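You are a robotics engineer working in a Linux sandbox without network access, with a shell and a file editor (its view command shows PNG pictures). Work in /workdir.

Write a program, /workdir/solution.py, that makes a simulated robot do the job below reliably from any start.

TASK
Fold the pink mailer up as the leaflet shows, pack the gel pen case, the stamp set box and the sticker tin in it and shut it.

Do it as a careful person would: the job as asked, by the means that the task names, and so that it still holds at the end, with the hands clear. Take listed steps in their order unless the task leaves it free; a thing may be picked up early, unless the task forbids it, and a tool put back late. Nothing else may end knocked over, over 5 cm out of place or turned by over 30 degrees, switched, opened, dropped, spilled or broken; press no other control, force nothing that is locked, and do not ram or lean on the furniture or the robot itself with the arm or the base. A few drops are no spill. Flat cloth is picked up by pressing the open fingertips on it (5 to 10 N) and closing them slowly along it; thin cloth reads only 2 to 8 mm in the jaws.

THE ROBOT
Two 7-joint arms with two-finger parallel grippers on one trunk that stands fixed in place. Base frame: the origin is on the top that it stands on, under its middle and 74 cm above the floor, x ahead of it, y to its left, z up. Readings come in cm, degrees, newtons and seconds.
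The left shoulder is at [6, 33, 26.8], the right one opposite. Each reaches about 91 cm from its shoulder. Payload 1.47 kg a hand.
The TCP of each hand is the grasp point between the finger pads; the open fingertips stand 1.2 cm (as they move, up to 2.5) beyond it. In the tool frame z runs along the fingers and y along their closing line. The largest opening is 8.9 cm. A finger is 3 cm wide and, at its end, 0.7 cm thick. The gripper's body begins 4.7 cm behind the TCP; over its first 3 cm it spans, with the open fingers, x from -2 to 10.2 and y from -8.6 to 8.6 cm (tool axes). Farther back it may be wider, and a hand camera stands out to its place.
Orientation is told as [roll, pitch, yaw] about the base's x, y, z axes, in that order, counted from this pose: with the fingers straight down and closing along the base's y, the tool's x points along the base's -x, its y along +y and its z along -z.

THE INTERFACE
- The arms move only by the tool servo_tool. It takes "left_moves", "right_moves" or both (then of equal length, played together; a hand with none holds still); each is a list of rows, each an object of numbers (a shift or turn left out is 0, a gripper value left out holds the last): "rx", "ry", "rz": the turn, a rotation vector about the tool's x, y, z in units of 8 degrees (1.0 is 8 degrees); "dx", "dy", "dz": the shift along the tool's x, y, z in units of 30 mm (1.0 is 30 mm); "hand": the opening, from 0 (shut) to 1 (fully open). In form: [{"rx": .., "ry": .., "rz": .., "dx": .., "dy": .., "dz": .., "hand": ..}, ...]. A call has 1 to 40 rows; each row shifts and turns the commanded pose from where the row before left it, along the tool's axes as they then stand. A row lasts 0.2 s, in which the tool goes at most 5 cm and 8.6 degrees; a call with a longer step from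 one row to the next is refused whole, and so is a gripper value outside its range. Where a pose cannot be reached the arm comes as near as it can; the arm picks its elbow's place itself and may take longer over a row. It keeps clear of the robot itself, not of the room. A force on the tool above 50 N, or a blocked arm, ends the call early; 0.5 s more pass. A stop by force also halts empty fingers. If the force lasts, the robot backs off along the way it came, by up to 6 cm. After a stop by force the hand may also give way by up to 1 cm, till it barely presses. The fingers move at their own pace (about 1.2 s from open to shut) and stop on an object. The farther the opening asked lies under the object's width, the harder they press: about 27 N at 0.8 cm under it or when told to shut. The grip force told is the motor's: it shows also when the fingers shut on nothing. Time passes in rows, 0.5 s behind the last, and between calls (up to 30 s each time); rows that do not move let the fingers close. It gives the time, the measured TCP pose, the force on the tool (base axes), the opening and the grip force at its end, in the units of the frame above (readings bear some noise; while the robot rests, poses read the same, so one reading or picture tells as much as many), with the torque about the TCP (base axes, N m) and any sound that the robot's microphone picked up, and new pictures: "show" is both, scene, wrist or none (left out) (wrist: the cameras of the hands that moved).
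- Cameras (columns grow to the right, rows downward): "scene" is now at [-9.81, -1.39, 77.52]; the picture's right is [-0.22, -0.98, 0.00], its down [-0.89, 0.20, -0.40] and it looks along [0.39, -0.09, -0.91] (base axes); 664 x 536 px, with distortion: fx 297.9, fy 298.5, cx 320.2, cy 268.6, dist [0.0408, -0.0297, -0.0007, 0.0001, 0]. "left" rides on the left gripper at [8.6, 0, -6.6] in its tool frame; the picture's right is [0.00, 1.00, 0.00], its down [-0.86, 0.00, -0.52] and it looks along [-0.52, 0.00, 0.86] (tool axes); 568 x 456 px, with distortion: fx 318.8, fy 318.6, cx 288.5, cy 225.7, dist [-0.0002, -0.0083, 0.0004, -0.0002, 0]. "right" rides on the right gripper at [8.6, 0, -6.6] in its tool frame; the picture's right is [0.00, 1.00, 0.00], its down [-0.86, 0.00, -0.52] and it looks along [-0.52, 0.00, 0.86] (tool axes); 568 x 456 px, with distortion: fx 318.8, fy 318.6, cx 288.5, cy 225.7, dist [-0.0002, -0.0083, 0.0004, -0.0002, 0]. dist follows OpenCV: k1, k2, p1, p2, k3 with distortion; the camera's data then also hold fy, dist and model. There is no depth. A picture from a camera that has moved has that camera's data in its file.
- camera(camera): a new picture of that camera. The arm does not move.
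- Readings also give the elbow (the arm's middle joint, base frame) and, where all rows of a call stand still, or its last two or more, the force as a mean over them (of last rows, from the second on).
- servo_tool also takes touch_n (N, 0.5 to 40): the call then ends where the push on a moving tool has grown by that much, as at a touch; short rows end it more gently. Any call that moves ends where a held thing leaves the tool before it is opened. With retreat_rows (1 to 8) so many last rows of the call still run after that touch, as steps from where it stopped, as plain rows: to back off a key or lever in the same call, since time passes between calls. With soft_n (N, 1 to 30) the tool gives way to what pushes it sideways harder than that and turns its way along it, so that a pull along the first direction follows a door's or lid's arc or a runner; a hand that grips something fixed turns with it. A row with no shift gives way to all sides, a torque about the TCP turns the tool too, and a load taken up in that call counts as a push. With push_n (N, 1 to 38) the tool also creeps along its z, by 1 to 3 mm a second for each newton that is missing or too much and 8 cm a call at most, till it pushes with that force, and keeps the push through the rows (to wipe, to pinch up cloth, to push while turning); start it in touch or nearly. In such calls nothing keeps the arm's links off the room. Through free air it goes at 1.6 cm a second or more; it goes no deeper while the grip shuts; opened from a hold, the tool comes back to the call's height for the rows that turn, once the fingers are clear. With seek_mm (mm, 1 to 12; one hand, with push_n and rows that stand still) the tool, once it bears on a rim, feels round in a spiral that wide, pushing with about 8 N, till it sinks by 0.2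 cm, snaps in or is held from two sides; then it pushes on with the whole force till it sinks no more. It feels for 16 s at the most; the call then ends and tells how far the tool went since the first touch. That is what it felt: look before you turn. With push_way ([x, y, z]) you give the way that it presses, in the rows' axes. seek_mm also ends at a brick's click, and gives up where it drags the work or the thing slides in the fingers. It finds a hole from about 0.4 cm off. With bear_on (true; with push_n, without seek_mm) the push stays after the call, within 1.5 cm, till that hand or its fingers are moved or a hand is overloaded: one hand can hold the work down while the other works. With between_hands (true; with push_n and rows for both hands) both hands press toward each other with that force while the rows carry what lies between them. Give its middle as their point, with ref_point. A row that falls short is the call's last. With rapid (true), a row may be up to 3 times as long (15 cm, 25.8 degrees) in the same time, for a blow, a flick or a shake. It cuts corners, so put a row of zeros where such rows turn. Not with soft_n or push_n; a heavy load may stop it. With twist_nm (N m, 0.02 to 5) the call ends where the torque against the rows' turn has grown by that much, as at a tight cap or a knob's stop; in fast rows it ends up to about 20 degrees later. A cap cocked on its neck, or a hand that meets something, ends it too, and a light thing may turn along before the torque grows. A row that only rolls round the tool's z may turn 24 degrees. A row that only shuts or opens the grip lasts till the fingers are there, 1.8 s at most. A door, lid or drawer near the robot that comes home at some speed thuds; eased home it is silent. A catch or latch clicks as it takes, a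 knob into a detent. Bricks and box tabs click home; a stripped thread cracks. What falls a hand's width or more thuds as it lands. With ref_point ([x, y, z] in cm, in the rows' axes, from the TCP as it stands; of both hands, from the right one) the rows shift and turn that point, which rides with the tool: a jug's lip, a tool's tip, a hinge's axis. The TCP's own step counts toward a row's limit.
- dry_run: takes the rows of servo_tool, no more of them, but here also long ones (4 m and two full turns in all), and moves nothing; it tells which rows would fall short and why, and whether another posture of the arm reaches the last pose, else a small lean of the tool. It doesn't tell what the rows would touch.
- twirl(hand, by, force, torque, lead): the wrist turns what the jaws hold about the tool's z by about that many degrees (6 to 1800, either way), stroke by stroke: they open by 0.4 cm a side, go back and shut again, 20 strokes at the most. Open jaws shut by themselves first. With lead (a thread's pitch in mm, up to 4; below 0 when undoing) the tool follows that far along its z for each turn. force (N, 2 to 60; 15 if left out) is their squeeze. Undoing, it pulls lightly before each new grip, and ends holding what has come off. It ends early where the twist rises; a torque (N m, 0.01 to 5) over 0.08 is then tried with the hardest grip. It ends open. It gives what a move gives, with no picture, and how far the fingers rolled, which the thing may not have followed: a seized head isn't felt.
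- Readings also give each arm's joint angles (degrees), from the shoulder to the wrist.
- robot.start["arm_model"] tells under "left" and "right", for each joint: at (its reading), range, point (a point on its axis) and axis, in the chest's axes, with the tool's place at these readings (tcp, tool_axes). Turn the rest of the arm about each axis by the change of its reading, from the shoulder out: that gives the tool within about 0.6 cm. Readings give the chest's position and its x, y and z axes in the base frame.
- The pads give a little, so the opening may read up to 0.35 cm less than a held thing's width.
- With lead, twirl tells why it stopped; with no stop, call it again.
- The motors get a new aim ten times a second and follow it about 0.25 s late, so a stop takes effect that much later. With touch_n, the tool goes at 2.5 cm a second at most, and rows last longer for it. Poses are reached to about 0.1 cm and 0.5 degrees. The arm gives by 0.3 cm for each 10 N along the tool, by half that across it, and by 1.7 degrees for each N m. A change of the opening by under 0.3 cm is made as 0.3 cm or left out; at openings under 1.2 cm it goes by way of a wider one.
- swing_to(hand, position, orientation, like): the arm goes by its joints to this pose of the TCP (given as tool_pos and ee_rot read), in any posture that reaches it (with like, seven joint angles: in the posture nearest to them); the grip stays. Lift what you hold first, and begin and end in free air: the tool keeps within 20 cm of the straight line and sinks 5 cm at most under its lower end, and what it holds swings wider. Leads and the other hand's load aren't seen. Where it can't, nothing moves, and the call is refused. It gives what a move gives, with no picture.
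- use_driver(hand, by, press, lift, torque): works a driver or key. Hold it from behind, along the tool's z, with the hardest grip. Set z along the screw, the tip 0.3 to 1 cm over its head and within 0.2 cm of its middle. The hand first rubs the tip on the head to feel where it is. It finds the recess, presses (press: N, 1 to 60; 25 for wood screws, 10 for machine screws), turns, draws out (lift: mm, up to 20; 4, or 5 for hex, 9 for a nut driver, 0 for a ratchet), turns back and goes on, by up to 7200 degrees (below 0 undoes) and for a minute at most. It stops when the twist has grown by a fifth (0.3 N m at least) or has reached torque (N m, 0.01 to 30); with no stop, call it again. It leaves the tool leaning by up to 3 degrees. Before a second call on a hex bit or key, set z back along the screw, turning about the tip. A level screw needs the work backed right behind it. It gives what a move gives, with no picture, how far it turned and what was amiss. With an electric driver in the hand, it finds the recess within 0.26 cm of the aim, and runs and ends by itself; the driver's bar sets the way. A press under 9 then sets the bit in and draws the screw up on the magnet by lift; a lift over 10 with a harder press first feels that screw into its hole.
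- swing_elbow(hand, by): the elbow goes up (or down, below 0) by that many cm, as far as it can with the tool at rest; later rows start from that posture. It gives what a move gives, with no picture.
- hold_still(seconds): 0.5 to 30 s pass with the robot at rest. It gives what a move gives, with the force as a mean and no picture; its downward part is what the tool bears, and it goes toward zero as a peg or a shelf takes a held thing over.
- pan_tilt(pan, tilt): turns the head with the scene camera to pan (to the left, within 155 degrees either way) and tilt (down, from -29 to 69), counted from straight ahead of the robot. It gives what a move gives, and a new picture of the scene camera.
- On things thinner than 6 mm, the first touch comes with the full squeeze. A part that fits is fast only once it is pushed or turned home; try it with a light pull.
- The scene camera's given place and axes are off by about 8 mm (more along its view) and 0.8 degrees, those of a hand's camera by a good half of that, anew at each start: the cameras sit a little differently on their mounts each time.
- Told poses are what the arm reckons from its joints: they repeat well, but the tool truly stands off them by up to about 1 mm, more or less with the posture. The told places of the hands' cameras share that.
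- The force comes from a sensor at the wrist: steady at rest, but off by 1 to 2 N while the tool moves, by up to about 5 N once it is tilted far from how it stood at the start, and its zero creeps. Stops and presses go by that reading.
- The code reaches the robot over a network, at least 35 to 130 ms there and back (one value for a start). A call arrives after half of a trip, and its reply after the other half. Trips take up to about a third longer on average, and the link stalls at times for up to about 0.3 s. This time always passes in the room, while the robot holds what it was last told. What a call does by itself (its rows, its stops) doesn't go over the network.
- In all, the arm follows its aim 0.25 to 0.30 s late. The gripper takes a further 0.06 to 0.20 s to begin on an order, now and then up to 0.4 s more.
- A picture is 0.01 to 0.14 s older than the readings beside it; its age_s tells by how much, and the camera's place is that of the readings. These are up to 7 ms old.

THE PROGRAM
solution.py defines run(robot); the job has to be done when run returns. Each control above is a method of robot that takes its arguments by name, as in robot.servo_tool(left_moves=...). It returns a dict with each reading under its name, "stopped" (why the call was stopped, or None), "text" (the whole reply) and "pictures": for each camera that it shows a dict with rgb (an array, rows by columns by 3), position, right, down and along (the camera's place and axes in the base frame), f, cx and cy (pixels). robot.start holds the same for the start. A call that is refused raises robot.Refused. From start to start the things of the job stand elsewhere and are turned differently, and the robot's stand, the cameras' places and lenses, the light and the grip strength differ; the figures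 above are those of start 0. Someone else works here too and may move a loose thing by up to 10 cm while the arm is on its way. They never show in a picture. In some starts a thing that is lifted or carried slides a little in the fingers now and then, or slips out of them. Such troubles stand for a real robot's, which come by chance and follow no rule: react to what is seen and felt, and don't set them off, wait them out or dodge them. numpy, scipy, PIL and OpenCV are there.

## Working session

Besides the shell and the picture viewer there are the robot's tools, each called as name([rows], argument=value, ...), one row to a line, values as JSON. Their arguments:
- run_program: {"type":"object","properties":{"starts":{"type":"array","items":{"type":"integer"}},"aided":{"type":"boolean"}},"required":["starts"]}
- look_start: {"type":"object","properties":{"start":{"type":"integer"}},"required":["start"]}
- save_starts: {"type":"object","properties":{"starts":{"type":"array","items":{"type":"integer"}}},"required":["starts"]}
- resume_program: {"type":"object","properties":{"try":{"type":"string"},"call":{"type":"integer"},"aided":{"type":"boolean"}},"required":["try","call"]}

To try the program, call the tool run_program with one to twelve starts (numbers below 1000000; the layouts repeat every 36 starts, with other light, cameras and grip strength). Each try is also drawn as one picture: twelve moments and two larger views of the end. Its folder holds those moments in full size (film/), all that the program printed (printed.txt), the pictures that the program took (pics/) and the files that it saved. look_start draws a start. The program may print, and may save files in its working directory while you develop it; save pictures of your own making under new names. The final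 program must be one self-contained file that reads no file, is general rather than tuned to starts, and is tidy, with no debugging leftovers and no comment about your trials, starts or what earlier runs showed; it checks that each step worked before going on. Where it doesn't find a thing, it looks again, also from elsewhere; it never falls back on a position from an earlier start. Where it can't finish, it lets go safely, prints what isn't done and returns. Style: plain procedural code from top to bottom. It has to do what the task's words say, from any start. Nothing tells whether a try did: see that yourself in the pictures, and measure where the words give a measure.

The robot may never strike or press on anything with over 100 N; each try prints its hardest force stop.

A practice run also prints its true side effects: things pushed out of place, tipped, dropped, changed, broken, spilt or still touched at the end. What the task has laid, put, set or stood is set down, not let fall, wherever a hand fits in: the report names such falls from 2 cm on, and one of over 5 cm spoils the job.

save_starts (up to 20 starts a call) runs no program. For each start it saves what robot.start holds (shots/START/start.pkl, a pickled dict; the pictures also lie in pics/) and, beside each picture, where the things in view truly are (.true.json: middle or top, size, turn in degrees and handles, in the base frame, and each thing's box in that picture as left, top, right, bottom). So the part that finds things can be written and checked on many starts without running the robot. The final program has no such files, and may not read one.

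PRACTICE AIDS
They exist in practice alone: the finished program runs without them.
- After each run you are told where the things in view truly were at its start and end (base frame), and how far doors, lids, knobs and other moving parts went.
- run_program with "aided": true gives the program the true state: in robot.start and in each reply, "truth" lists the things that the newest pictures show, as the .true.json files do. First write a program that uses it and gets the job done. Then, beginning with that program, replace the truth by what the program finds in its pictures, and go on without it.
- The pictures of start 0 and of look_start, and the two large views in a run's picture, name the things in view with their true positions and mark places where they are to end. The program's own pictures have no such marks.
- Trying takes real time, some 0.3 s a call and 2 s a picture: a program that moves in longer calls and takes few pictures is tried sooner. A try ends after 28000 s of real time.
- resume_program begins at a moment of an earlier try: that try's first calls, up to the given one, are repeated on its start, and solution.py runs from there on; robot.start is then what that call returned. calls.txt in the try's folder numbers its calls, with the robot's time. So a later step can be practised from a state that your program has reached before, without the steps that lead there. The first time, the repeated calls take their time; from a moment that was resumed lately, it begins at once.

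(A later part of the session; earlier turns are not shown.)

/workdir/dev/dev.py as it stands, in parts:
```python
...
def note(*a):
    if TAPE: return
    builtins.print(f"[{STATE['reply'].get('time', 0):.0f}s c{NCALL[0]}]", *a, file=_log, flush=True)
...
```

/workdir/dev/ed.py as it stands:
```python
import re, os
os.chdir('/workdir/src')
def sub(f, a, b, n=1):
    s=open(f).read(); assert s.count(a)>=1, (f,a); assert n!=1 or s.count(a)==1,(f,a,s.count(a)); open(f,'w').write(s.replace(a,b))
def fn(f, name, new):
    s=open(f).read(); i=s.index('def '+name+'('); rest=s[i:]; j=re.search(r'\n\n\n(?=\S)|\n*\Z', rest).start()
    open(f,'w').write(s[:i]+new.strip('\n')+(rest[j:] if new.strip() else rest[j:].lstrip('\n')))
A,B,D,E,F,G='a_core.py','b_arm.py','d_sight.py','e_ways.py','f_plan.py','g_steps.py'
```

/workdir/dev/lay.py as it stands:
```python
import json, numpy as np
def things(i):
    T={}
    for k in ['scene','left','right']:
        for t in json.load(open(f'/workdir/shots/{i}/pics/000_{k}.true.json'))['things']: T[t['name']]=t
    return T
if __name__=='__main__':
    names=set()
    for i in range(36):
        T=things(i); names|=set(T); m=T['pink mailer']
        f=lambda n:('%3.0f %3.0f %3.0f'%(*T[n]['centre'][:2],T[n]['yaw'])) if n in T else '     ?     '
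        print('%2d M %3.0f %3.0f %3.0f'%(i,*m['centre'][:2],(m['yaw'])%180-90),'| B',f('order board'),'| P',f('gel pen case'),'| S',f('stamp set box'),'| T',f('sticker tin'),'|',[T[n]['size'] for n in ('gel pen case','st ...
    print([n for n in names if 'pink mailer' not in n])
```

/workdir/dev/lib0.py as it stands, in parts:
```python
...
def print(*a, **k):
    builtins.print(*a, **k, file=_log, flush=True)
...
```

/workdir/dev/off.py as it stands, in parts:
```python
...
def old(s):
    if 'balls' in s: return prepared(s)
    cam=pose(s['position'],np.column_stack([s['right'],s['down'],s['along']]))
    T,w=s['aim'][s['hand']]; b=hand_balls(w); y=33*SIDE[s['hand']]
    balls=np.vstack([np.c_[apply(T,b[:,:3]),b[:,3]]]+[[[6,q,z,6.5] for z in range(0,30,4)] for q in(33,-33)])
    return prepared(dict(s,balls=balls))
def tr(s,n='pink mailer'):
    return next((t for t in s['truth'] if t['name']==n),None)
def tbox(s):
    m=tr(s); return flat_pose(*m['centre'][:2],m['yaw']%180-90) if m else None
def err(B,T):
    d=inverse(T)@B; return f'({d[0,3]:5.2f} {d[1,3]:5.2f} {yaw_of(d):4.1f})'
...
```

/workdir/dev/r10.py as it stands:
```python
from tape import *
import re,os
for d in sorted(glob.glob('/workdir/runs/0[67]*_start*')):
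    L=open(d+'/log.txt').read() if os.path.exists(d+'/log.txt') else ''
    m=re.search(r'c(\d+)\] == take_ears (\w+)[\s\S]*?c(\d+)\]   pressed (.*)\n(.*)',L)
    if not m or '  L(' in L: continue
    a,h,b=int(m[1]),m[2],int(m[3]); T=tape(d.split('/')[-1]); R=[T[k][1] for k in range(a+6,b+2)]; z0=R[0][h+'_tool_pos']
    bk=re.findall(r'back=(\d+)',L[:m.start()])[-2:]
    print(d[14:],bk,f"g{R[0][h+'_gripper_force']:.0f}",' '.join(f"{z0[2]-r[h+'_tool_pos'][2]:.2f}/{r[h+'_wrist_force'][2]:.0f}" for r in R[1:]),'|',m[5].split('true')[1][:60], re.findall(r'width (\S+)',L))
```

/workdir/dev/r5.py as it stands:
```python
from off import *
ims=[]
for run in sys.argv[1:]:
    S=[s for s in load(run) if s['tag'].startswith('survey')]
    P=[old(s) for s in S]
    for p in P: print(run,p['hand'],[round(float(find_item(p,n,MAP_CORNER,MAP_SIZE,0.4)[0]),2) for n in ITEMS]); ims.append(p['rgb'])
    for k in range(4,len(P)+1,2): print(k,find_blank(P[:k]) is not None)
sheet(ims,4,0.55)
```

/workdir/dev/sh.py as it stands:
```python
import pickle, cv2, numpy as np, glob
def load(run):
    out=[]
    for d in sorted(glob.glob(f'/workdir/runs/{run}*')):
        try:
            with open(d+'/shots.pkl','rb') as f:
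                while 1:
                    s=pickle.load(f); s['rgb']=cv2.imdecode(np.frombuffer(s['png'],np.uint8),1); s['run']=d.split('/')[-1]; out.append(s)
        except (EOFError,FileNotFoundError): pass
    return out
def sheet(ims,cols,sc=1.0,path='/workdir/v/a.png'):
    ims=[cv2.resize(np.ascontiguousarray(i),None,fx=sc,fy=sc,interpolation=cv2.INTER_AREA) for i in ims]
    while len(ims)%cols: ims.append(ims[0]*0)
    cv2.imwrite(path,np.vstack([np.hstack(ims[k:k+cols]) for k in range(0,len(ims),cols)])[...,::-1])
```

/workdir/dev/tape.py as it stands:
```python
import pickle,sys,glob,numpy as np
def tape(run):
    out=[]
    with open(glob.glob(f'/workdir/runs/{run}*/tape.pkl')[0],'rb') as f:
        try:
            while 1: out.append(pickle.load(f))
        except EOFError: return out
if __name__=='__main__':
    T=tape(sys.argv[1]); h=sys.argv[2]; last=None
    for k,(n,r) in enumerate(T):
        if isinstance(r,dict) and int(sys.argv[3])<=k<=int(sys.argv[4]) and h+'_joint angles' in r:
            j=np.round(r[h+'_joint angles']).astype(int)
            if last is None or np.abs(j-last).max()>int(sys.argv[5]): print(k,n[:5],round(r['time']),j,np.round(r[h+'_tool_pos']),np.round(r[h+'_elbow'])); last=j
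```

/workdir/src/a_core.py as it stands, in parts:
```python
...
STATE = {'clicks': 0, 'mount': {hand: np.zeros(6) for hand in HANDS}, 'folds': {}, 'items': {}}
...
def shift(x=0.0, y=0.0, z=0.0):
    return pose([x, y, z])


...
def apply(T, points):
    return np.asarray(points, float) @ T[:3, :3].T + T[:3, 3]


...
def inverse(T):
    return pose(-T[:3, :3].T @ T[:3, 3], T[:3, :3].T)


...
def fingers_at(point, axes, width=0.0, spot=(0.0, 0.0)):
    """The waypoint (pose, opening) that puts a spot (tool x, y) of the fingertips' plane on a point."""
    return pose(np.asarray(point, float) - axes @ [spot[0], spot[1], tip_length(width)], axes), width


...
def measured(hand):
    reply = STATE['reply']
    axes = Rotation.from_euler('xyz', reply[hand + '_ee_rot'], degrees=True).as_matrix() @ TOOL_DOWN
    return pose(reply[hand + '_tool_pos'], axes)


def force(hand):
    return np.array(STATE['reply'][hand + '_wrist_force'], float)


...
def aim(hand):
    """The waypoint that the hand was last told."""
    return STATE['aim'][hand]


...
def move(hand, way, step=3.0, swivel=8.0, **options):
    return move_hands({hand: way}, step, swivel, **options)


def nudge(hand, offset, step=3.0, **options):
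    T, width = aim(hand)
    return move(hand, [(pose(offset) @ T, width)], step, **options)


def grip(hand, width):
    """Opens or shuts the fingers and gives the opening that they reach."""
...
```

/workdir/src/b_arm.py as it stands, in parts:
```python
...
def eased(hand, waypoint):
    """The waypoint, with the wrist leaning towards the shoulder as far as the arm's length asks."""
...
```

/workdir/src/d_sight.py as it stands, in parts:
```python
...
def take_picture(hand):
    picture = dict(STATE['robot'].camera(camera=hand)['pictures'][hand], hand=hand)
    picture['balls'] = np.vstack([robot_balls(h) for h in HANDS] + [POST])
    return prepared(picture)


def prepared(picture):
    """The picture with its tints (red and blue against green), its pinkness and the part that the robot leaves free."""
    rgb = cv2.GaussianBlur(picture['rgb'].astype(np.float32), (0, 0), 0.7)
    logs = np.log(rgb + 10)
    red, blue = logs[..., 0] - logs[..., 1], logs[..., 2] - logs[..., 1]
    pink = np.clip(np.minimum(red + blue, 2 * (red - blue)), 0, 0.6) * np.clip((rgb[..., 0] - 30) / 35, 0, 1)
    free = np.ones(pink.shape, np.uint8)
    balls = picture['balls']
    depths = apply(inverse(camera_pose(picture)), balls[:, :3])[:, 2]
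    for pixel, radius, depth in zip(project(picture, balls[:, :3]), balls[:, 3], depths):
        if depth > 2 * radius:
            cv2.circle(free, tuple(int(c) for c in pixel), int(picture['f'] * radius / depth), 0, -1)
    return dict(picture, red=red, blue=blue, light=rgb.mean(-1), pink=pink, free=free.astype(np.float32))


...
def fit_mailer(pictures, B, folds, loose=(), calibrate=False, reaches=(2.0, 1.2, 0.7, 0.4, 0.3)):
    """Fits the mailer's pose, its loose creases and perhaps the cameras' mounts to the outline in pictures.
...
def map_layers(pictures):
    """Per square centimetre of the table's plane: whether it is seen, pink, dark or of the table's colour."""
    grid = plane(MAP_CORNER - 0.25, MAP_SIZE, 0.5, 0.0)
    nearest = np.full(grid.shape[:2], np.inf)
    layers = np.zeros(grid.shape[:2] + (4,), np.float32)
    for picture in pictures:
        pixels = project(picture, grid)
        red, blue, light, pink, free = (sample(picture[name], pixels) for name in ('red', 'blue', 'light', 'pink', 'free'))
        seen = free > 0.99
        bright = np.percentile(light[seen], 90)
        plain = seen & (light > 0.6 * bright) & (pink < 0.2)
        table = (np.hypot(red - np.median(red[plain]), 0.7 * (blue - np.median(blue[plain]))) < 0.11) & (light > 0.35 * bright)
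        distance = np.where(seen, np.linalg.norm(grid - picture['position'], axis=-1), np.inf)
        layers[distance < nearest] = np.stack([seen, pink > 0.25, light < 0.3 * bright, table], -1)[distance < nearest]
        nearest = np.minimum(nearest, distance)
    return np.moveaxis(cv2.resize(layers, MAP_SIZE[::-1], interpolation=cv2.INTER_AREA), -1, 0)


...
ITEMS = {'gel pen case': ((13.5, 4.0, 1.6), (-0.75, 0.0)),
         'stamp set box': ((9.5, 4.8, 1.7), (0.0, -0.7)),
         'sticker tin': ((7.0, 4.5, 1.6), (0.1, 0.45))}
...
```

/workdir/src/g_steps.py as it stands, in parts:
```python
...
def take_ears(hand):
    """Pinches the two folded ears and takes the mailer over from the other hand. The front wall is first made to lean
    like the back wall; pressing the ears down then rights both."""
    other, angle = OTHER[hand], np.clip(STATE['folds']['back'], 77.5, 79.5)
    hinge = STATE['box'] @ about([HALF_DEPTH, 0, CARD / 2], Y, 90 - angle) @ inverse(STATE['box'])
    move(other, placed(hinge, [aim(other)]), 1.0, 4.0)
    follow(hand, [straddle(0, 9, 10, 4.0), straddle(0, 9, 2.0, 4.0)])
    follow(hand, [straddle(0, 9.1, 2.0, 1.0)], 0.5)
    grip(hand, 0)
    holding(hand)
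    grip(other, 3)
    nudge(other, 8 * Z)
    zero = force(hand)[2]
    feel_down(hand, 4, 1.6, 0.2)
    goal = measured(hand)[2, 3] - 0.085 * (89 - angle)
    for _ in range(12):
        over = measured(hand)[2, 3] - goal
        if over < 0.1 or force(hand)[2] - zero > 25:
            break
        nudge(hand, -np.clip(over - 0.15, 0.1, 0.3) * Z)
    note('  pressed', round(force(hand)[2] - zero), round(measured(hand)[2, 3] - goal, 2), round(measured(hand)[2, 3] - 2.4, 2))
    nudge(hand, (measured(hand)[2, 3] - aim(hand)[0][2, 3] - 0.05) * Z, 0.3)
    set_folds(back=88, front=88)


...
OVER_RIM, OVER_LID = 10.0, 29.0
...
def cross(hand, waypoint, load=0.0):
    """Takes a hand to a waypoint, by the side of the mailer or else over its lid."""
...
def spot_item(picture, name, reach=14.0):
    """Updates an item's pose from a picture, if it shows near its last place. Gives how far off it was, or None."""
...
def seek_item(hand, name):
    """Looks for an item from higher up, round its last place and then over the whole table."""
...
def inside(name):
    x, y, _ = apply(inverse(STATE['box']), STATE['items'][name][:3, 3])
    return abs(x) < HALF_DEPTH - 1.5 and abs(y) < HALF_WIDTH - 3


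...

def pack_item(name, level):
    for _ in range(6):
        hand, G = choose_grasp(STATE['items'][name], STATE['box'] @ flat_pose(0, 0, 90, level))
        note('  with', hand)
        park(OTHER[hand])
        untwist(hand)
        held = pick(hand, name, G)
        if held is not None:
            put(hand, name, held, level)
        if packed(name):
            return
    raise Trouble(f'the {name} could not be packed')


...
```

```bash
cd /workdir/dev; cat off.py; python3 r5.py 075_start13; python3 r10.py
```

```text
# offline helpers
import sys, glob, time; sys.path.insert(0,'/workdir/dev')
import numpy as np, cv2
def note(*a): print(*a)
for f in sorted(glob.glob('/workdir/src/*.py')): exec(open(f).read())
from sh import load, sheet
STATE['mount']={h:np.zeros(6) for h in HANDS}
def old(s):
    if 'balls' in s: return prepared(s)
    cam=pose(s['position'],np.column_stack([s['right'],s['down'],s['along']]))
    T,w=s['aim'][s['hand']]; b=hand_balls(w); y=33*SIDE[s['hand']]
    balls=np.vstack([np.c_[apply(T,b[:,:3]),b[:,3]]]+[[[6,q,z,6.5] for z in range(0,30,4)] for q in(33,-33)])
    return prepared(dict(s,balls=balls))
def tr(s,n='pink mailer'):
    return next((t for t in s['truth'] if t['name']==n),None)
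def tbox(s):
    m=tr(s); return flat_pose(*m['centre'][:2],m['yaw']%180-90) if m else None
def err(B,T):
    d=inverse(T)@B; return f'({d[0,3]:5.2f} {d[1,3]:5.2f} {yaw_of(d):4.1f})'
def overlay(p,B,folds,reach=0.4):
    im=p['rgb'].copy(); im[p['free']<.5]=im[p['free']<.5]//2+np.uint8([0,0,70])
    for n,T in panel_poses(folds).items():
        cv2.polylines(im,[np.clip(project(p,apply(B@T,[(x,y,.15) for x,y in PANELS[n][3]]))*16,-3e4,3e4).astype(np.int32)],True,(0,255,255),1,cv2.LINE_AA,4)
    for e in match_edges(p,B,folds,None,reach)[2]: cv2.circle(im,(int(e[0]+.5),int(e[1]+.5)),1,(255,255,0),-1)
    return im
075_start13 left [0.54, 0.31, 0.46]
075_start13 right [0.38, 0.33, 0.26]
075_start13 left [0.22, 0.28, 0.49]
075_start13 right [0.17, 0.29, 0.14]
075_start13 left [0.3, 0.32, 0.45]
075_start13 right [0.61, 0.63, 0.4]
075_start13 left [0.54, 0.41, 0.46]
075_start13 right [0.16, 0.17, 0.19]
075_start13 left [0.19, 0.21, 0.26]
075_start13 right [0.18, 0.54, 0.61]
4 True
6 False
8 False
10 False
069_start1 ['79', '78'] g25 0.03/2 0.02/6 0.04/11 0.27/12 0.57/11 0.85/10 0.88/4 |  (-0.3 0.0 z0.2 y0 t0) ['0.96', '0.96']
069_start2 ['79', '78'] g25 0.13/0 0.16/3 0.17/8 0.17/14 0.57/12 0.88/11 1.05/11 1.04/2 |  (-0.2 0.1 z0.2 y0 t0) ['0.95', '0.95']
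069_start4 ['80', '79'] g25 0.24/-0 0.35/-0 0.38/2 0.37/6 0.38/11 0.43/16 0.57/17 1.10/13 1.16/0 |  (-0.5 -0.0 z0.2 y0 t0) ['0.96', '0.92']
069_start8 ['80', '79'] g25 0.12/-0 0.13/3 0.13/8 0.13/13 0.20/16 0.75/12 0.83/12 0.88/12 0.88/3 |  (-0.1 -0.0 z0.2 y-0 t0) ['0.96', '0.96']
072_start10 ['79', '78'] g26 0.10/0 0.15/4 0.15/7 0.17/13 0.34/14 0.73/12 0.91/11 1.10/11 1.12/2 |  (0.4 0.1 z0.2 y1 t0) ['0.96', '0.96']
072_start12 ['79', '79'] g25 0.03/4 0.04/6 0.08/11 0.10/16 0.17/19 0.38/19 1.16/11 1.19/2 |  (-0.3 0.0 z0.2 y1 t0) ['0.99', '0.95']
072_start13 ['82', '82'] g24 0.14/0 0.40/0 0.58/0 0.70/0 0.74/3 0.87/4 0.98/5 1.15/6 1.37/7 1.60/8 1.73/8 1.68/2 |  (-0.9 0.1 z-0.5 y2 t11) back=83 front=80 []
072_start15 ['80', '78'] g25 0.10/0 0.10/5 0.12/11 0.17/16 0.58/14 0.77/13 0.86/13 0.89/3 |  (-0.2 0.0 z0.2 y-0 t0) []
072_start4 ['84', '82'] g25 0.29/-1 0.41/-1 0.68/-1 0.78/-0 0.80/3 0.81/5 0.83/9 0.85/12 0.90/14 1.44/12 1.44/13 1.45/14 1.47/15 1.50/16 1.54/17 1.55/2 |  (-0.5 -0.1 z0.1 y-0 t7) ['0.96', '1.95']
072_start9 ['79', '79'] g25 0.05/3 0.05/6 0.06/11 0.07/15 0.14/19 0.24/21 0.50/20 1.44/10 1.43/2 |  (-0.2 -0.2 z0.2 y-0 t0) front=92 ['1.8', '0.93']
075_start0 ['81', '79'] g24 0.17/0 0.17/4 0.18/7 0.17/11 0.19/15 0.26/18 0.74/15 1.02/13 1.06/2 |  (-0.1 -0.0 z0.2 y-1 t0) ['0.96', '0.96']
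075_start10 ['79', '78'] g25 0.19/0 0.19/4 0.20/7 0.22/11 0.29/14 0.58/13 1.14/10 1.15/2 |  (0.4 0.2 z0.2 y1 t0) ['0.96', '0.96']
075_start15 ['81', '79'] g25 0.12/0 0.20/4 0.21/8 0.20/13 0.24/16 0.73/13 0.89/14 0.96/13 0.95/4 |  (-0.3 -0.1 z0.2 y-0 t0) ['0.97', '0.92']
075_start4 ['80', '79'] g26 0.14/-0 0.19/2 0.16/6 0.16/11 0.22/15 0.24/17 0.36/20 0.59/19 1.50/11 1.50/2 |  (-0.0 -0.1 z0.2 y0 t0) front=92 back=92 ['2.01']
075_start9 ['80', '79'] g25 0.18/0 0.35/1 0.35/4 0.36/7 0.37/12 0.42/16 0.60/16 1.37/10 1.36/2 |  (-0.2 -0.1 z0.2 y-0 t0) ['0.96', '0.93']
```

View /workdir/dev/v/a.png

```text
The path /workdir/dev/v/a.png does not exist. Please provide a valid path.
```

```bash
cd /workdir/dev; cat sh.py; ls -la /workdir/v /workdir/dev/*.png 2>/dev/null | head
```

```text
import pickle, cv2, numpy as np, glob
def load(run):
    out=[]
    for d in sorted(glob.glob(f'/workdir/runs/{run}*')):
        try:
            with open(d+'/shots.pkl','rb') as f:
                while 1:
                    s=pickle.load(f); s['rgb']=cv2.imdecode(np.frombuffer(s['png'],np.uint8),1); s['run']=d.split('/')[-1]; out.append(s)
        except (EOFError,FileNotFoundError): pass
    return out
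def sheet(ims,cols,sc=1.0,path='/workdir/v/a.png'):
    ims=[cv2.resize(np.ascontiguousarray(i),None,fx=sc,fy=sc,interpolation=cv2.INTER_AREA) for i in ims]
    while len(ims)%cols: ims.append(ims[0]*0)
    cv2.imwrite(path,np.vstack([np.hstack(ims[k:k+cols]) for k in range(0,len(ims),cols)])[...,::-1])
/workdir/v:
total 1992
drwxr-xr-x  2 agent agent    4096 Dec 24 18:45 .
drwxr-xr-x 10 agent agent    4096 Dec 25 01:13 ..
-rw-r--r--  1 agent agent 1120702 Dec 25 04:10 a.png
-rw-r--r--  1 agent agent  907933 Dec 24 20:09 b.png
```

View /workdir/v/a.png

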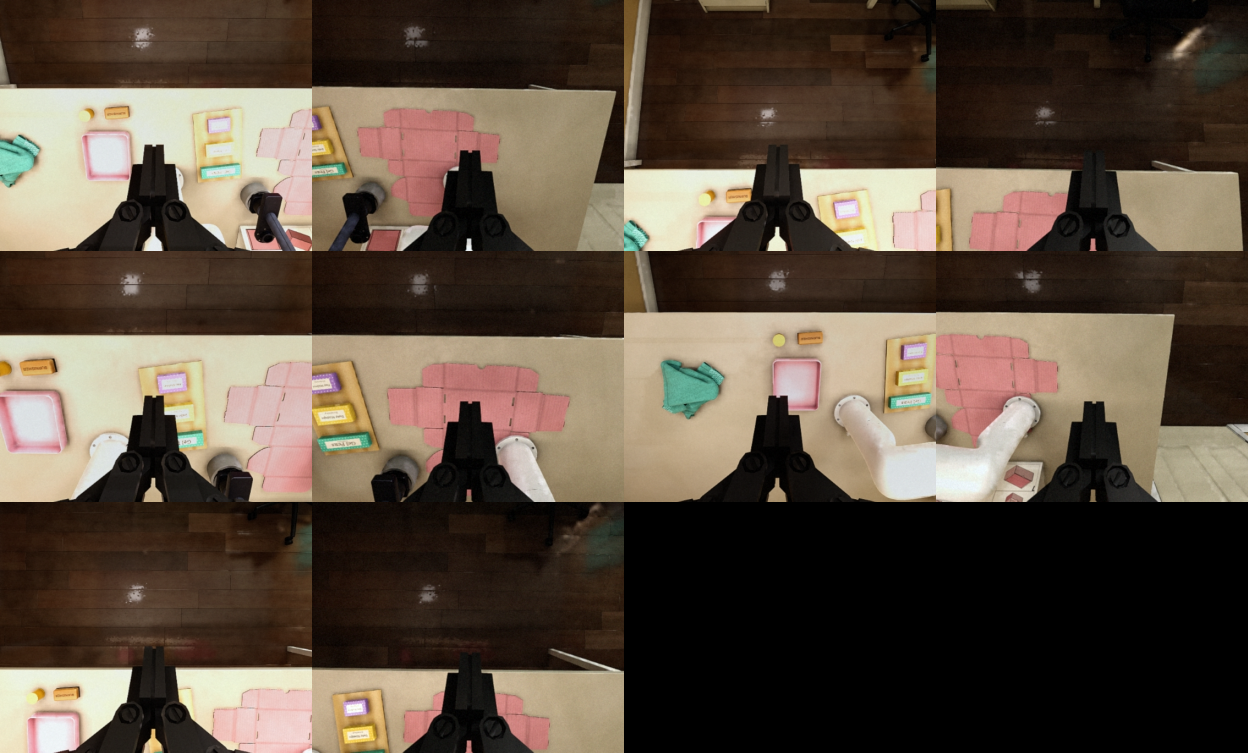

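```bash
cd /workdir/dev; cat > t1.py <<'E'
from off import *
S=[s for s in load('075_start13') if s['tag'].startswith('survey')]
p=old(S[0]); 
for nm,(x,y) in dict(blank=(520,300),blank2=(540,250),table=(100,350),board=(370,290),tray=(195,290)).items(): print(nm,p['rgb'][y,x],p['pink'][y,x].round(2))
p=old(S[4]); 
for nm,(x,y) in dict(blank=(520,300),blank2=(450,290),table=(100,350)).items(): print(nm,p['rgb'][y,x],p['pink'][y,x].round(2))
p=old(S[5]); 
for nm,(x,y) in dict(blank=(300,250),table=(500,400)).items(): print(nm,p['rgb'][y,x],p['pink'][y,x].round(2))
E
python3 t1.py; cat r6.py r7.py q3.py | head -80
```

```text
blank [221 202 198] 0.07
blank2 [222 205 202] 0.06
table [226 224 193] 0.0
board [224 201 131] 0.0
tray [225 230 232] 0.0
blank [218 189 185] 0.12
blank2 [219 191 188] 0.12
table [221 154 159] 0.37
blank [184 115 112] 0.41
table [157 138 105] 0.0
from off import *
import lay, pickle, os
# first survey pictures of each start that has been run
seen={}
for d in sorted(glob.glob('/workdir/runs/0[4-9]*_start*'))[::-1]:
    st=int(d.split('start')[1])
    if st in seen or not os.path.exists(d+'/shots.pkl'): continue
    S=[s for s in load(d.split('/')[-1]) if s['tag'].startswith('survey') and s['run']==d.split('/')[-1] and 'balls' in s]
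    if S: seen[st]=S
pickle.dump(seen,open('surveys.pkl','wb')); print({k:len(v) for k,v in seen.items()})
from off import *
import lay,pickle
V=pickle.load(open('surveys.pkl','rb')); ims=[]
for st,S in sorted(V.items()):
    T=lay.things(st); out=''
    P=[old(s) for s in S[:4]]
    for n in ITEMS:
        c=np.array(T[n]['centre'][:2]); R=[find_item(p,n,MAP_CORNER,MAP_SIZE,0.4) for p in P]
        good=[f for f,I in R if np.linalg.norm(I[:2,3]-c)<3]; bad=[f for f,I in R if np.linalg.norm(I[:2,3]-c)>=3]
        out+=f' | {max(good,default=0):.2f} / {max(bad,default=0):.2f}'
    print(st,out,flush=True)
    c=np.array(T['stamp set box']['centre'][:2]); p=max(P,key=lambda p:find_item(p,'gel pen case',c-20,(40,40),0.4)[0]); ims.append(cv2.putText(sample(p['rgb'],project(p,plane(c-16,(32,32),0.16,2.2))),str(st),(3,15),0,.5,(255,0,0),2))
sheet(ims,6)
# plans from real survey pictures
from off import *
import pickle
V=pickle.load(open('surveys.pkl','rb'))
f=lambda B:f'({B[0,3]:3.0f} {B[1,3]:3.0f} {yaw_of(B):3.0f})'
for i in map(int,sys.argv[1:]):
    P=[old(s) for s in V[i][:4]]; st=pickle.load(open(f'../shots/{i}/start.pkl','rb')); STATE['reply']=st; load_arms(st)
    STATE['items']={n:max((find_item(p,n,MAP_CORNER,MAP_SIZE,0.4) for p in P),key=lambda f:f[0])[1] for n in ITEMS}
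    B=fit_mailer(P,find_blank(P),{})[0]; map_room(P,B); t=time.time(); lead='right' if B[1,3]<0 else 'left'
    out=f'{i:2d} e{room("table",np.array([[30.,-20,0]]))[0]+30:.0f} {f(B)}'
    for lying,fn in ((FLAT,lambda F:tipping_unease(lead,F).min(0)),(WALLED,lambda F:walls_unease(lead,F)),(FORMED,lambda F:closing_unease(lead,F))):
        STATE['box']=B; path=plan_slide(lead,lying); B=path[-1] if path else B
        out+=f" | {f(B) if path else '     stay    '} p{STATE['planned'][0]:4.1f} u{fn(B[None])[0]:3.0f} c{crowding(B[None],lying)[0]:3.0f}"
    print(out,f'{time.time()-t:.0f}s',flush=True)
```

```bash
cd /workdir/dev; cat > t2.py <<'E'
from off import *
import os
for d in sorted(glob.glob('/workdir/runs/07[2-5]*_start*')):
    S=[s for s in load(d.split('/')[-1]) if s['run']==d.split('/')[-1]]
    if not S: continue
    out=[]
    for s in S:
        p=old(s); m=p['pink']>0.06; 
        top=np.percentile(p['rgb'][...,0],99)
        out.append((s['hand'][0],int(top),round(float(np.mean(p['rgb'][...,0]>top-8)),2),round(float(np.percentile(p['pink'][m],80)),2) if m.any() else 0))
    print(d[14:], ' '.join(f'{h}{t}/{int(100*c)}/{int(100*k)}' for h,t,c,k in out))
print(S[0].keys())
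E
python3 t2.py
```

```text
072_start10 l243/2/45 r169/3/38 l255/2/42 r186/5/36 l245/1/41 l254/3/40 r167/9/40 r174/4/40 l255/4/43 l248/2/49 l255/3/49 l237/2/52 r209/2/46 r192/2/45 r213/2/47 l233/2/52 l239/2/54 r204/3/34 r218/4/37 r188/4/40 r172/3/47 r168/4/55 r175/4/40 r191/2/48 r195/2/20 r195/2/39 l255/6/51 l237/5/49 l230/3/53 r183/4/25 r197/4/27 r184/3/39 r201/2/45 l255/3/49 l255/5/56 r196/2/47 r219/2/52 r181/2/48
072_start12 l253/2/44 r243/4/42 l255/3/41 r248/3/39 r253/2/42 l250/1/41 l250/2/41 r225/3/44 r243/3/44 l246/2/44 l242/2/48 l236/1/48 l242/1/51 r255/2/48 r226/2/48 r231/2/48 l249/1/50 l236/1/51 r255/4/45 r255/5/46 r255/5/55 r190/4/45 r255/2/35 r255/3/28 r224/1/43 l247/3/54 l226/3/28 l236/2/44 r245/2/47 l217/2/49 l247/2/59 r220/1/50 r255/2/56 r225/1/52 r215/2/51
072_start13 l231/30/19 r203/3/43 l240/18/15 r215/4/38 r203/4/43 l235/31/34 l254/9/32 r203/5/45 r211/5/44 l245/10/34 l237/14/38 l246/13/43 l255/15/43 l255/9/48 r202/3/52 r218/3/49 r224/3/49 r221/2/49 r255/5/51
072_start15 l255/3/47 r232/3/42 l255/3/40 r244/5/37 l255/3/44 r230/4/42 l253/5/37 r246/3/39 l255/4/42 r243/5/37 r214/4/43 l239/3/46 l234/5/43 r255/5/48 r228/3/47 l233/3/43 l237/3/53 l235/3/60 r243/2/60 r224/3/48
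072_start4 l232/2/39 r230/1/41 l230/1/37 r229/2/40 r220/2/41 r234/2/41 l214/2/38 l207/7/38 r226/4/44 r238/2/44 l219/2/41 l218/2/49 l211/2/55 r213/2/55 r214/2/51 r213/2/52 l220/3/53
072_start9 l237/3/39 r241/3/38 l255/5/32 r255/12/36 r250/7/36 r242/8/36 l255/23/38 l251/7/38 r233/3/43 r250/2/42 l252/6/39 l244/5/51 l234/4/60 r211/2/60 r217/3/47 r241/2/49 l230/4/54 l214/2/56 r247/2/46 r237/2/37 r230/3/0 r255/10/48 r250/5/31 r236/4/48 r227/2/46 r245/3/39 r240/3/0 r255/13/60 r239/10/32 r255/4/27 r254/2/52 r254/2/60 r246/2/42
073_start13 l231/30/19 r203/3/43 l240/18/15 r215/4/38 r203/4/43 l235/31/34 l254/9/32 r203/5/45 r211/5/44 l245/10/34 l237/14/38 l255/6/45 r206/2/52 r203/2/55 r202/2/53 r196/3/53 r179/2/52 r207/3/55
074_start15 l255/3/47 r232/3/42 l255/3/40 r244/5/37 l255/3/44 r230/4/42 l253/5/37 r246/3/39 l255/4/42 r243/5/37 r214/4/43 l239/3/46 l234/5/43 r255/5/48 r228/3/47 l233/3/43 l237/3/53 l235/3/60 r243/2/60 r224/3/48
075_start0 l239/2/45 r254/3/43 l248/1/42 r255/3/41 r203/9/46 r211/7/44 l250/1/49 l210/4/47 r243/2/48 r230/2/48 l210/2/48 l222/2/57 l236/1/60 l216/1/60 r238/1/60 r223/1/55 r230/1/56 l211/1/60 l225/1/60 r236/2/53 r212/3/31 r209/2/54 r223/3/38 r223/5/28 r231/1/53 r226/5/43 r232/6/38 r197/4/53 r232/2/57 l239/2/57 l222/3/60 r209/1/60 r222/2/60 r219/1/60 r240/2/60
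075_start10 l243/2/45 r169/3/38 l254/2/42 r186/5/36 l245/1/41 l254/3/40 r167/9/40 r172/5/40 l255/3/43 l242/2/49 l255/2/48 l234/2/52 r177/2/45 r192/2/44 r202/2/44 l255/3/52 l244/2/55 r206/3/33 r205/4/37 r192/3/39 r166/5/47 r159/5/56 r190/3/39 r197/2/27 r195/2/21 r192/5/38 l255/6/51 l247/6/50 l240/2/42 r178/2/43 l243/2/49 l253/2/57 r198/2/46 r240/2/52 r199/2/47 r197/2/49
075_start13 l231/30/20 r202/4/43 l240/18/15 r215/4/38 l225/34/26 r227/1/41 l220/7/28 r236/3/39 l243/18/19 r225/2/39
075_start15 l255/3/47 r232/3/42 l255/3/40 r243/6/37 l255/13/43 r234/4/42 l255/5/36 r249/4/39 r204/5/43 l242/4/46 l211/6/43 r239/4/48 r235/3/47 l224/5/43 l218/5/52 l215/3/54 l217/3/60 r221/2/60 r241/2/49 r245/2/50 l212/3/56 l219/5/59 l253/4/56 l235/5/60 l163/2/56 l255/2/38 l255/4/45 l171/2/55 r255/6/35 r243/5/41 r226/2/50 r230/2/51 l207/5/56 l220/4/57 r214/2/55 r236/2/60 r232/2/60 r253/2/59
075_start4 l232/2/38 r230/1/41 l230/1/37 r230/2/40 r223/2/41 r236/2/41 l237/2/38 l207/7/38 r226/4/44 r238/2/44 l238/1/40 l238/1/48 l236/1/48 l224/1/53 r213/2/54 r204/2/51 r198/3/51
075_start9 l237/3/39 r241/3/38 l255/5/33 r255/12/36 r253/8/36 r242/8/36 l255/8/38 l250/8/38 r233/3/43 r250/2/42 l251/5/39 l248/4/51 l243/3/60 r238/2/60 r216/2/48 r217/2/49 l237/4/54 l236/2/56 r239/2/46 r248/2/41 r249/3/46 r232/3/23 r232/3/46 r255/4/28 r237/3/46 r241/3/25 r250/3/46 r244/3/25 r255/3/46 r255/3/31
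dict_keys(['position', 'right', 'down', 'along', 'f', 'cx', 'cy', 'fy', 'dist', 'model', 'age_s', 'hand', 'balls', 'png', 'tag', 'call', 'truth', 'folds', 'box', 'guess', 'mount', 'rgb', 'run'])
```

```bash
cd /workdir/dev; cat > t3.py <<'E'
from off import *
import os
base=prepared
def mk(g,lo,hi):
    def f(picture):
        p=base(picture); rgb=cv2.GaussianBlur(picture['rgb'].astype(np.float32),(0,0),0.7)
        p['pink']=np.clip(p['pink']*np.interp(rgb[...,1],[lo,hi],[1,g]),0,0.6).astype(np.float32); return p
    return f
for run in sys.argv[1:]:
    S=[s for s in load(run) if not s['tag'].startswith('survey') and s.get('box') is not None and tr(s)]
    for s in S:
        if not s['tag'].split()[0] in('look','calibrate','check'): pass
        STATE['mount']=s['mount']; out=''
        for f in (base,mk(3,160,205),mk(2.2,150,200)):
            p=f(s); B,fo,_,sh=fit_mailer([p],s['box'],s['folds'],(),not s['mount'][s['hand']].any())
            out+=f' | {sh:.2f} {err(B,tbox(s))}'
        print(run,s['call'],s['hand'][0],s['tag'][:14],out,flush=True)
E
python3 t3.py 072_start13 072_start9 2>&1 | head -50
```

```text
072_start13 13 r calibrate<fold  | 0.95 ( 0.22 -0.03 -1.1) | 0.95 ( 0.22 -0.03 -1.1) | 0.95 ( 0.22 -0.03 -1.1)
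072_start13 15 l calibrate<fold  | 0.67 ( 0.53 -0.27 -0.2) | 0.98 ( 0.51 -0.26 -0.2) | 0.97 ( 0.52 -0.25 -0.2)
072_start13 17 l calibrate<fold  | 0.95 ( 0.24  0.17 -0.2) | 0.97 ( 0.17  0.13 -0.2) | 0.98 ( 0.19  0.13 -0.2)
072_start13 20 r raise_front<g  | 0.93 ( 0.01  0.05 -0.3) | 0.93 ( 0.01  0.05 -0.3) | 0.93 ( 0.01  0.05 -0.3)
072_start13 25 r raise_front<g  | 0.94 ( 0.05 -0.01 -0.3) | 0.94 ( 0.05 -0.01 -0.3) | 0.94 ( 0.05 -0.00 -0.3)
072_start13 42 l raise_back<g<f  | 0.60 ( 0.39  0.14  0.2) | 0.74 ( 0.38  0.04  0.8) | 0.72 ( 0.38  0.14  0.9)
072_start13 63 l raise_back<g<f  | 0.71 ( 0.35  0.12 -0.3) | 0.89 ( 0.27  0.05  0.0) | 0.88 ( 0.30  0.22  0.3)
072_start13 71 l fold_tray<run<  | 0.46 ( 0.39 -0.05  0.6) | 0.62 ( 0.37  0.06  1.5) | 0.58 ( 0.38  0.07  1.4)
072_start13 73 l fold_tray<run<  | 0.42 ( 0.46  0.28  3.4) | 0.61 ( 0.44  0.16  1.9) | 0.60 ( 0.46  0.21  2.0)
072_start13 75 l fold_tray<run<  | 0.68 ( 0.44 -0.36  0.5) | 0.68 ( 0.46 -0.31  0.7) | 0.69 ( 0.48 -0.27  0.9)
072_start13 95 r fold_tray<run<  | 0.60 ( 0.90 -0.11 -1.6) | 0.60 ( 0.90 -0.11 -1.6) | 0.60 ( 0.90 -0.11 -1.6)
072_start13 100 r fold_tray<run<  | 0.44 ( 0.33 -0.15 -0.1) | 0.44 ( 0.33 -0.15 -0.1) | 0.45 ( 0.33 -0.15 -0.1)
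072_start13 107 r fold_tray<run<  | 0.24 ( 1.70 -0.20 -3.7) | 0.23 ( 1.64 -0.19 -3.5) | 0.21 ( 1.62 -0.19 -3.5)
072_start13 109 r fold_tray<run<  | 0.48 ( 1.64 -0.15 -2.6) | 0.48 ( 1.64 -0.14 -2.5) | 0.47 ( 1.64 -0.13 -2.6)
072_start13 111 r fold_tray<run<  | 0.38 ( 2.16 -0.45 -1.2) | 0.27 ( 1.89 -0.28 -4.0) | 0.26 ( 1.87 -0.29 -3.9)
072_start9 13 r calibrate<fold  | 0.96 ( 0.29 -0.13 -0.2) | 0.96 ( 0.30 -0.11 -0.2) | 0.96 ( 0.28 -0.11 -0.2)
072_start9 15 r calibrate<fold  | 0.96 (-0.08 -0.03 -0.1) | 0.95 (-0.03 -0.07 -0.1) | 0.95 (-0.07 -0.01 -0.1)
072_start9 17 l calibrate<fold  | 0.98 (-0.67  0.40 -0.4) | 0.97 (-0.69  0.44 -0.4) | 0.98 (-0.68  0.44 -0.4)
072_start9 19 l calibrate<fold  | 0.96 (-0.25 -0.37 -0.3) | 0.94 (-0.21 -0.44 -0.4) | 0.95 (-0.22 -0.39 -0.3)
072_start9 22 r raise_front<g  | 0.90 (-0.01 -0.03 -0.2) | 0.90 (-0.01  0.02 -0.2) | 0.91 (-0.01 -0.00 -0.2)
072_start9 28 r raise_front<g  | 0.90 (-0.00 -0.02 -0.1) | 0.89 (-0.01  0.01 -0.1) | 0.89 (-0.01 -0.01 -0.1)
072_start9 45 l raise_back<g<f  | 0.99 ( 0.18  0.13  0.2) | 0.95 ( 0.16  0.04  0.2) | 0.95 ( 0.17  0.05  0.2)
072_start9 69 l raise_back<g<f  | 0.79 ( 0.25  0.26  0.1) | 0.80 ( 0.25  0.26  0.2) | 0.80 ( 0.25  0.24  0.2)
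072_start9 77 l fold_tray<run<  | 0.91 ( 0.17  0.14  0.1) | 0.91 ( 0.17  0.15  0.1) | 0.91 ( 0.17  0.15  0.1)
072_start9 94 r fold_tray<run<  | 0.85 ( 0.20  0.14  0.0) | 0.85 ( 0.20  0.13  0.0) | 0.85 ( 0.20  0.14 -0.0)
072_start9 99 r fold_tray<run<  | 0.85 ( 0.15  0.04  0.5) | 0.85 ( 0.15  0.04  0.5) | 0.85 ( 0.15  0.03  0.5)
072_start9 106 r fold_tray<run<  | 0.85 ( 0.24 -0.02 -0.4) | 0.85 ( 0.24 -0.02 -0.5) | 0.85 ( 0.24 -0.02 -0.5)
072_start9 131 l fold_tray<run<  | 0.80 ( 0.28  0.30 -0.2) | 0.79 ( 0.28  0.30 -0.2) | 0.79 ( 0.28  0.30 -0.2)
072_start9 150 l fold_tray<run<  | 0.52 ( 0.15  0.31 -0.4) | 0.52 ( 0.15  0.31 -0.4) | 0.52 ( 0.15  0.31 -0.4)
072_start9 155 r pick<pack_item  | 0.00 ( 0.24  0.16 -0.4) | 0.00 ( 0.24  0.16 -0.4) | 0.00 ( 0.24  0.16 -0.4)
072_start9 157 r pick<pack_item  | 0.00 ( 0.24  0.16 -0.4) | 0.00 ( 0.24  0.16 -0.4) | 0.00 ( 0.24  0.16 -0.4)
072_start9 169 r put<pack_item<  | 0.00 (-4.68 32.93  7.6) | 0.00 (-4.68 32.93  7.6) | 0.00 (-4.68 32.93  7.6)
072_start9 171 r pick<pack_item  | 0.00 (-4.68 32.93  7.6) | 0.00 (-4.68 32.93  7.6) | 0.00 (-4.68 32.93  7.6)
072_start9 173 r pick<pack_item  | 0.00 (-4.68 32.93  7.6) | 0.00 (-4.68 32.93  7.6) | 0.00 (-4.68 32.93  7.6)
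072_start9 179 r pick<pack_item  | 0.00 (-4.68 32.93  7.6) | 0.00 (-4.68 32.93  7.6) | 0.00 (-4.68 32.93  7.6)
072_start9 181 r pick<pack_item  | 0.00 (-4.68 32.93  7.6) | 0.00 (-4.68 32.93  7.6) | 0.00 (-4.68 32.93  7.6)
072_start9 183 r pick<pack_item  | 0.00 (-4.68 32.93  7.6) | 0.00 (-4.68 32.93  7.6) | 0.00 (-4.68 32.93  7.6)
072_start9 195 r put<pack_item<  | 0.00 (-4.68 32.93  7.6) | 0.00 (-4.68 32.93  7.6) | 0.00 (-4.68 32.93  7.6)
072_start9 197 r pick<pack_item  | 0.00 (-4.68 32.93  7.6) | 0.00 (-4.68 32.93  7.6) | 0.00 (-4.68 32.93  7.6)
072_start9 199 r pick<pack_item  | 0.00 (-4.68 32.93  7.6) | 0.00 (-4.68 32.93  7.6) | 0.00 (-4.68 32.93  7.6)
072_start9 211 r put<pack_item<  | 0.00 (-4.68 32.93  7.6) | 0.00 (-4.68 32.93  7.6) | 0.00 (-4.68 32.93  7.6)
072_start9 215 r shut<g<run  | 0.00 (-4.68 32.93  7.6) | 0.00 (-4.68 32.93  7.6) | 0.00 (-4.68 32.93  7.6)
072_start9 217 r shut<g<run  | 0.01 (-3.02 33.23 10.1) | 0.01 (-3.02 33.23 10.1) | 0.01 (-3.02 33.23 10.1)
072_start9 219 r shut<g<run  | 0.02 (-2.04 34.54  7.1) | 0.02 (-2.04 34.54  7.1) | 0.02 (-2.04 34.54  7.1)
```

```bash
cd /workdir/dev; python3 - <<'E'
exec(open('/workdir/dev/ed.py').read())
sub(D,"""    pink = np.clip(np.minimum(red + blue, 2 * (red - blue)), 0, 0.6) * np.clip((rgb[..., 0] - 30) / 35, 0, 1)
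""","""    faded = np.interp(rgb[..., 1], [155, 200], [1, 2.5]).astype(np.float32)
    pink = np.clip(faded * np.minimum(red + blue, 2 * (red - blue)), 0, 0.6) * np.clip((rgb[..., 0] - 30) / 35, 0, 1)
""")
sub(D,"""np.linalg.norm(grid - picture['position'], axis=-1), np.inf)""","""np.linalg.norm(grid - picture['position'], axis=-1) * (1 + (light > 195)), np.inf)""")
sub(D,'''    """Per square centimetre of the table's plane: whether it is seen, pink, dark or of the table's colour."""''','''    """Per square centimetre of the table's plane: whether it is seen, pink, dark or of the table's colour.
    Each spot is taken from the nearest picture that is not too bright there."""''')
E
python3 r6.py; python3 r5.py 075_start13 | tail -4; cat r1.py; python3 q3.py 0 1 2 4 5 8 9 10 12 13 15
```

```text
{9: 4, 4: 4, 15: 8, 13: 10, 10: 4, 0: 4, 12: 4, 8: 4, 2: 4, 1: 4, 6: 4, 3: 4, 19: 4, 11: 4, 37: 4, 5: 4}
4 True
6 True
8 True
10 True
# room maps from the survey pictures of runs
from off import *
tiles=[]
for run in sys.argv[1:]:
    S=[s for s in load(run) if s['tag'].startswith('survey')]
    P=[old(s) for s in S[:4]]; STATE['mount']={h:np.zeros(6) for h in HANDS}
    STATE['items']={}
    for n in ITEMS:
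        STATE['items'][n]=max((find_item(p,n,MAP_CORNER,MAP_SIZE,0.4) for p in P),key=lambda f:f[0])[1]
    B=fit_mailer(P,find_blank(P),{})[0]; map_room(P,B)
    s=3; g=plane(MAP_CORNER,MAP_SIZE,1/s,0.0); im=np.zeros(g.shape,np.uint8); near=np.full(g.shape[:2],np.inf)
    for p in P:
        px=project(p,g); d=np.where(sample(p['free'],px)>.99,np.linalg.norm(g-p['position'],axis=-1),np.inf); m=d<near; im[m]=sample(p['rgb'],px)[m]; near=np.minimum(near,d)
    for k,c in (('table',(0,255,0)),('low',(0,255,255)),('tall',(255,0,0))):
        r=room(k,g); im[np.abs(r)<0.35]=c
    for x in range(0,100,20): cv2.line(im,(0,(x+20)*s),(20,(x+20)*s),(255,255,255))
    im=np.ascontiguousarray(im[::-1,::-1]); cv2.putText(im,run,(25,20),0,.6,(255,255,0),2); tiles.append(im)
sheet(tiles,2,1.0)
 0 e49 ( 29 -28  35) | ( 44 -28   5) p 1.2 u  0 c  0 |      stay     p 0.0 u  0 c  2 | ( 41 -28  -1) p 0.3 u  0 c  0 10s
 1 e49 ( 34 -19  -6) | ( 40 -17  -6) p 0.4 u  0 c  0 |      stay     p 0.0 u  0 c  0 |      stay     p 0.0 u  1 c  0 11s
 2 e49 ( 30 -11  35) | ( 42 -18  -1) p 1.2 u  0 c  0 |      stay     p 0.0 u  0 c  0 |      stay     p 0.0 u  0 c  0 10s
 4 e44 ( 26 -30   4) | ( 41 -21  -2) p 1.3 u  0 c  0 | ( 38 -27  -2) p 0.6 u  0 c  0 |      stay     p 0.0 u  0 c  1 10s
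 5 e49 ( 30 -32  23) | ( 45 -30   5) p 1.2 u  0 c  0 | ( 43 -30  -1) p 0.1 u  0 c  0 |      stay     p 0.0 u  0 c  1 11s
 8 e49 ( 29 -21 -17) | ( 41 -21  -5) p 0.9 u  0 c  0 |      stay     p 0.0 u  0 c  0 |      stay     p 0.0 u  0 c  0 10s
 9 e49 ( 40 -24   7) | ( 43 -21   1) p 0.3 u  0 c  0 |      stay     p 0.0 u  0 c  0 |      stay     p 0.0 u  0 c  1 10s
10 e43 ( 24 -17 -34) | ( 41 -19  -4) p 1.4 u  0 c  0 | ( 36 -25  -4) p 1.1 u  0 c  0 |      stay     p 0.0 u  2 c  0 10s
12 e44 ( 26 -23 -33) | ( 41 -20  -3) p 1.3 u  0 c  0 | ( 38 -23  -3) p 0.4 u  0 c  0 |      stay     p 0.0 u  0 c  2 10s
13 e40 ( 20 -22  -3) | ( 38 -13  -9) p 1.6 u  0 c  3 | ( 34 -28   3) p 4.0 u  0 c  0 |      stay     p 0.0 u  1 c  0 11s
15 e44 ( 24 -18 -14) | ( 40 -20  -2) p 1.2 u  0 c  0 | ( 37 -24  -2) p 0.4 u  0 c  0 |      stay     p 0.0 u  0 c  0 11s
```

```bash
cd /workdir/dev; python3 - <<'E'
exec(open('/workdir/dev/ed.py').read())
sub(G,"""    for _ in range(12):
        over = measured(hand)[2, 3] - goal
        if over < 0.1 or force(hand)[2] - zero > 25:
            break
        nudge(hand, -np.clip(over - 0.15, 0.1, 0.3) * Z)
""","""    for _ in range(24):
        over, push = measured(hand)[2, 3] - goal, force(hand)[2] - zero
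        if over < 0.1 or push > 26:
            break
        # The ears slide at about 11 N but stick at first; what the arm has given beyond that comes as a jump.
        nudge(hand, -np.clip(over - 0.15 - max(push - 11, 0) / 14, 0.04, 0.3) * Z)
""")
fn(G,'pick','''
def free_spot(name, wide):
    """The place along an item, nearest to its middle, where the open fingers miss the other items; and the side away from those."""
    length, width, _ = ITEMS[name][0]
    spots = np.array(sorted(np.linspace(-1, 1, 121) * (length / 2 + 0.7), key=abs))
    fingers = [(x, s * y, 0) for x in np.linspace(-1.5, 1.5, 7) for y in (width / 2, wide / 2 + 0.7) for s in (1, -1)]
    gaps, away = np.full(len(spots), 0.35), 0.0
    for other, I in STATE['items'].items():
        if other != name and not inside(other):
            T = inverse(I) @ STATE['items'][name]
            gap = (np.abs(apply(T, spots[:, None, None] * X + fingers)[..., :2]) - np.array(ITEMS[other][0][:2]) / 2).max(2).min(1)
            away = -np.sign(inverse(T)[1, 3]) if gap[0] < gaps[0] else away
            gaps = np.minimum(gaps, gap)
    return spots[np.argmax(gaps)], away


def spot_items(hand, name):
    """Updates the poses of an item and of those that lie near it. Gives how far off its own was, or None."""
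    picture = take_picture(hand)
    for other, I in list(STATE['items'].items()):
        if other != name and not inside(other) and np.linalg.norm((I - STATE['items'][name])[:2, 3]) < 20:
            spot_item(picture, other)
    return spot_item(picture, name)


def pick(hand, name, G):
    """Looks at an item on the way down to it, grips it and lifts it. Gives the hand's pose in its frame, or None.
    An item that lies against another is only drawn aside by its end."""
    width = ITEMS[name][0][1]
    wide, along = width + (1.0 if inside(name) else 2.2), 0.0

    def over(height, gap=wide):
        T = STATE['items'][name] @ shift(along) @ G
        return eased(hand, fingers_at(T[:3, 3] + height * Z, T[:3, :3], gap))

    if not cross(hand, over(13)):
        return None
    off = spot_items(hand, name)
    if off is None:
        seek_item(hand, name)
    if off is None or off > 4 or not move(hand, [over(4)]):
        return None
    off = spot_items(hand, name)
    along, away = free_spot(name, wide)
    note('  free spot', round(along, 1), away)
    if off is not None and off < 3 and move(hand, [over(3), over(2)]):
        zero = force(hand)[2]
        if move(hand, [over(0)], 1.0) and force(hand)[2] - zero < 4 + 20 * inside(name):
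            move(hand, [over(0, width)], 0.5)
            if abs(grip(hand, 0) - width) < 0.45:
                held = inverse(STATE['items'][name]) @ aim(hand)[0]
                if abs(along) > 1.5:
                    nudge(hand, 2.2 * away * STATE['items'][name][:3, 1] + 0.1 * Z, 0.6)
                    STATE['items'][name] = STATE['items'][name] @ shift(y=2.2 * away)
                elif nudge(hand, (OVER_RIM - STATE['items'][name][2, 3]) * Z, 2.0, carrying=True):
                    return held
    note('  pick failed', force(hand).round())
    grip(hand, wide)
    nudge(hand, 10 * Z)
    return None
''')
sub(G,"""def pack_item(name, level):
    for _ in range(6):""","""def pack_item(name, level):
    for _ in range(8):""")
E
cat mk.py | head -60; python3 mk.py 075_start9:146 old=pick,free_spot,spot_items,pack_item; grep -n "c14[0-9]\|c15[0-9]" ../runs/075_start9/log.txt | cut -c1-200
```

```text
# mk.py [RUN:CALL] [watch=a,b] [old=f,g] [files] : joins src and dev helpers into solution.py
# old=f,g : keep the replayed run's own source, and take only these functions from src
import sys, glob, re
new = ''.join(open(f).read() for f in sorted(glob.glob('../src/*.py')))
src = new + open('dev.py').read()
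for a in sys.argv[1:]:
    if a.startswith('watch='): src += f'WATCH = {tuple(a[6:].split(","))!r}\n'
    elif a.startswith('old='):
        tail = src[src.rindex('REPLAY = ('):]
        src = open(glob.glob(f'../runs/{run}*/solution.py')[0]).read() + tail
        for n in a[4:].split(','):
            r = new[new.index(f'def {n}('):]; src += '\n' + r[:re.search(r'\n\n\n(?=\S)|\n*\Z', r).start()] + f'\nif {n!r} in TRACED: _traced({n!r})\n'
    elif ':' in a: run = a.split(':')[0]; src += f'REPLAY = ({run!r}, {a.split(":")[1]})\n'
    else: src += open(a).read()
open('../solution.py', 'w').write(src); compile(src, 'solution.py', 'exec')
37:[271s c142]   clicks 2
38:[273s c144] look l ok 0.92 moved(0.0 -0.0 -0) lid=-18 | true (-0.1 -0.0 z0.2 y-0 t0) lid=-18
39:[276s c146] == pack_item gel pen case
40:[276s c146]   with right
41:[284s c147]   cross low 0 3.1
42:[289s c149]   item fit 0.69 off 1.1 true at (0.1 0.0 z1.4 y0 t0)
43:[291s c151]   item fit 0.58 off 3.3 true at (-0.1 -0.0 z1.4 y-1 t0)
44:[291s c151]   pick failed [-0. -0.  0.]
45:[294s c153]   with right
46:[294s c153]   cross low 0 23.2
47:[295s c155]   item fit 0.7 off 0.0 true at (-0.1 -0.0 z1.4 y-1 t0)
48:[297s c157]   item fit 0.67 off 0.1 true at (-0.2 0.1 z1.4 y-1 t0)
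49:[301s c159]   pick failed [-2. -7. 24.]
```

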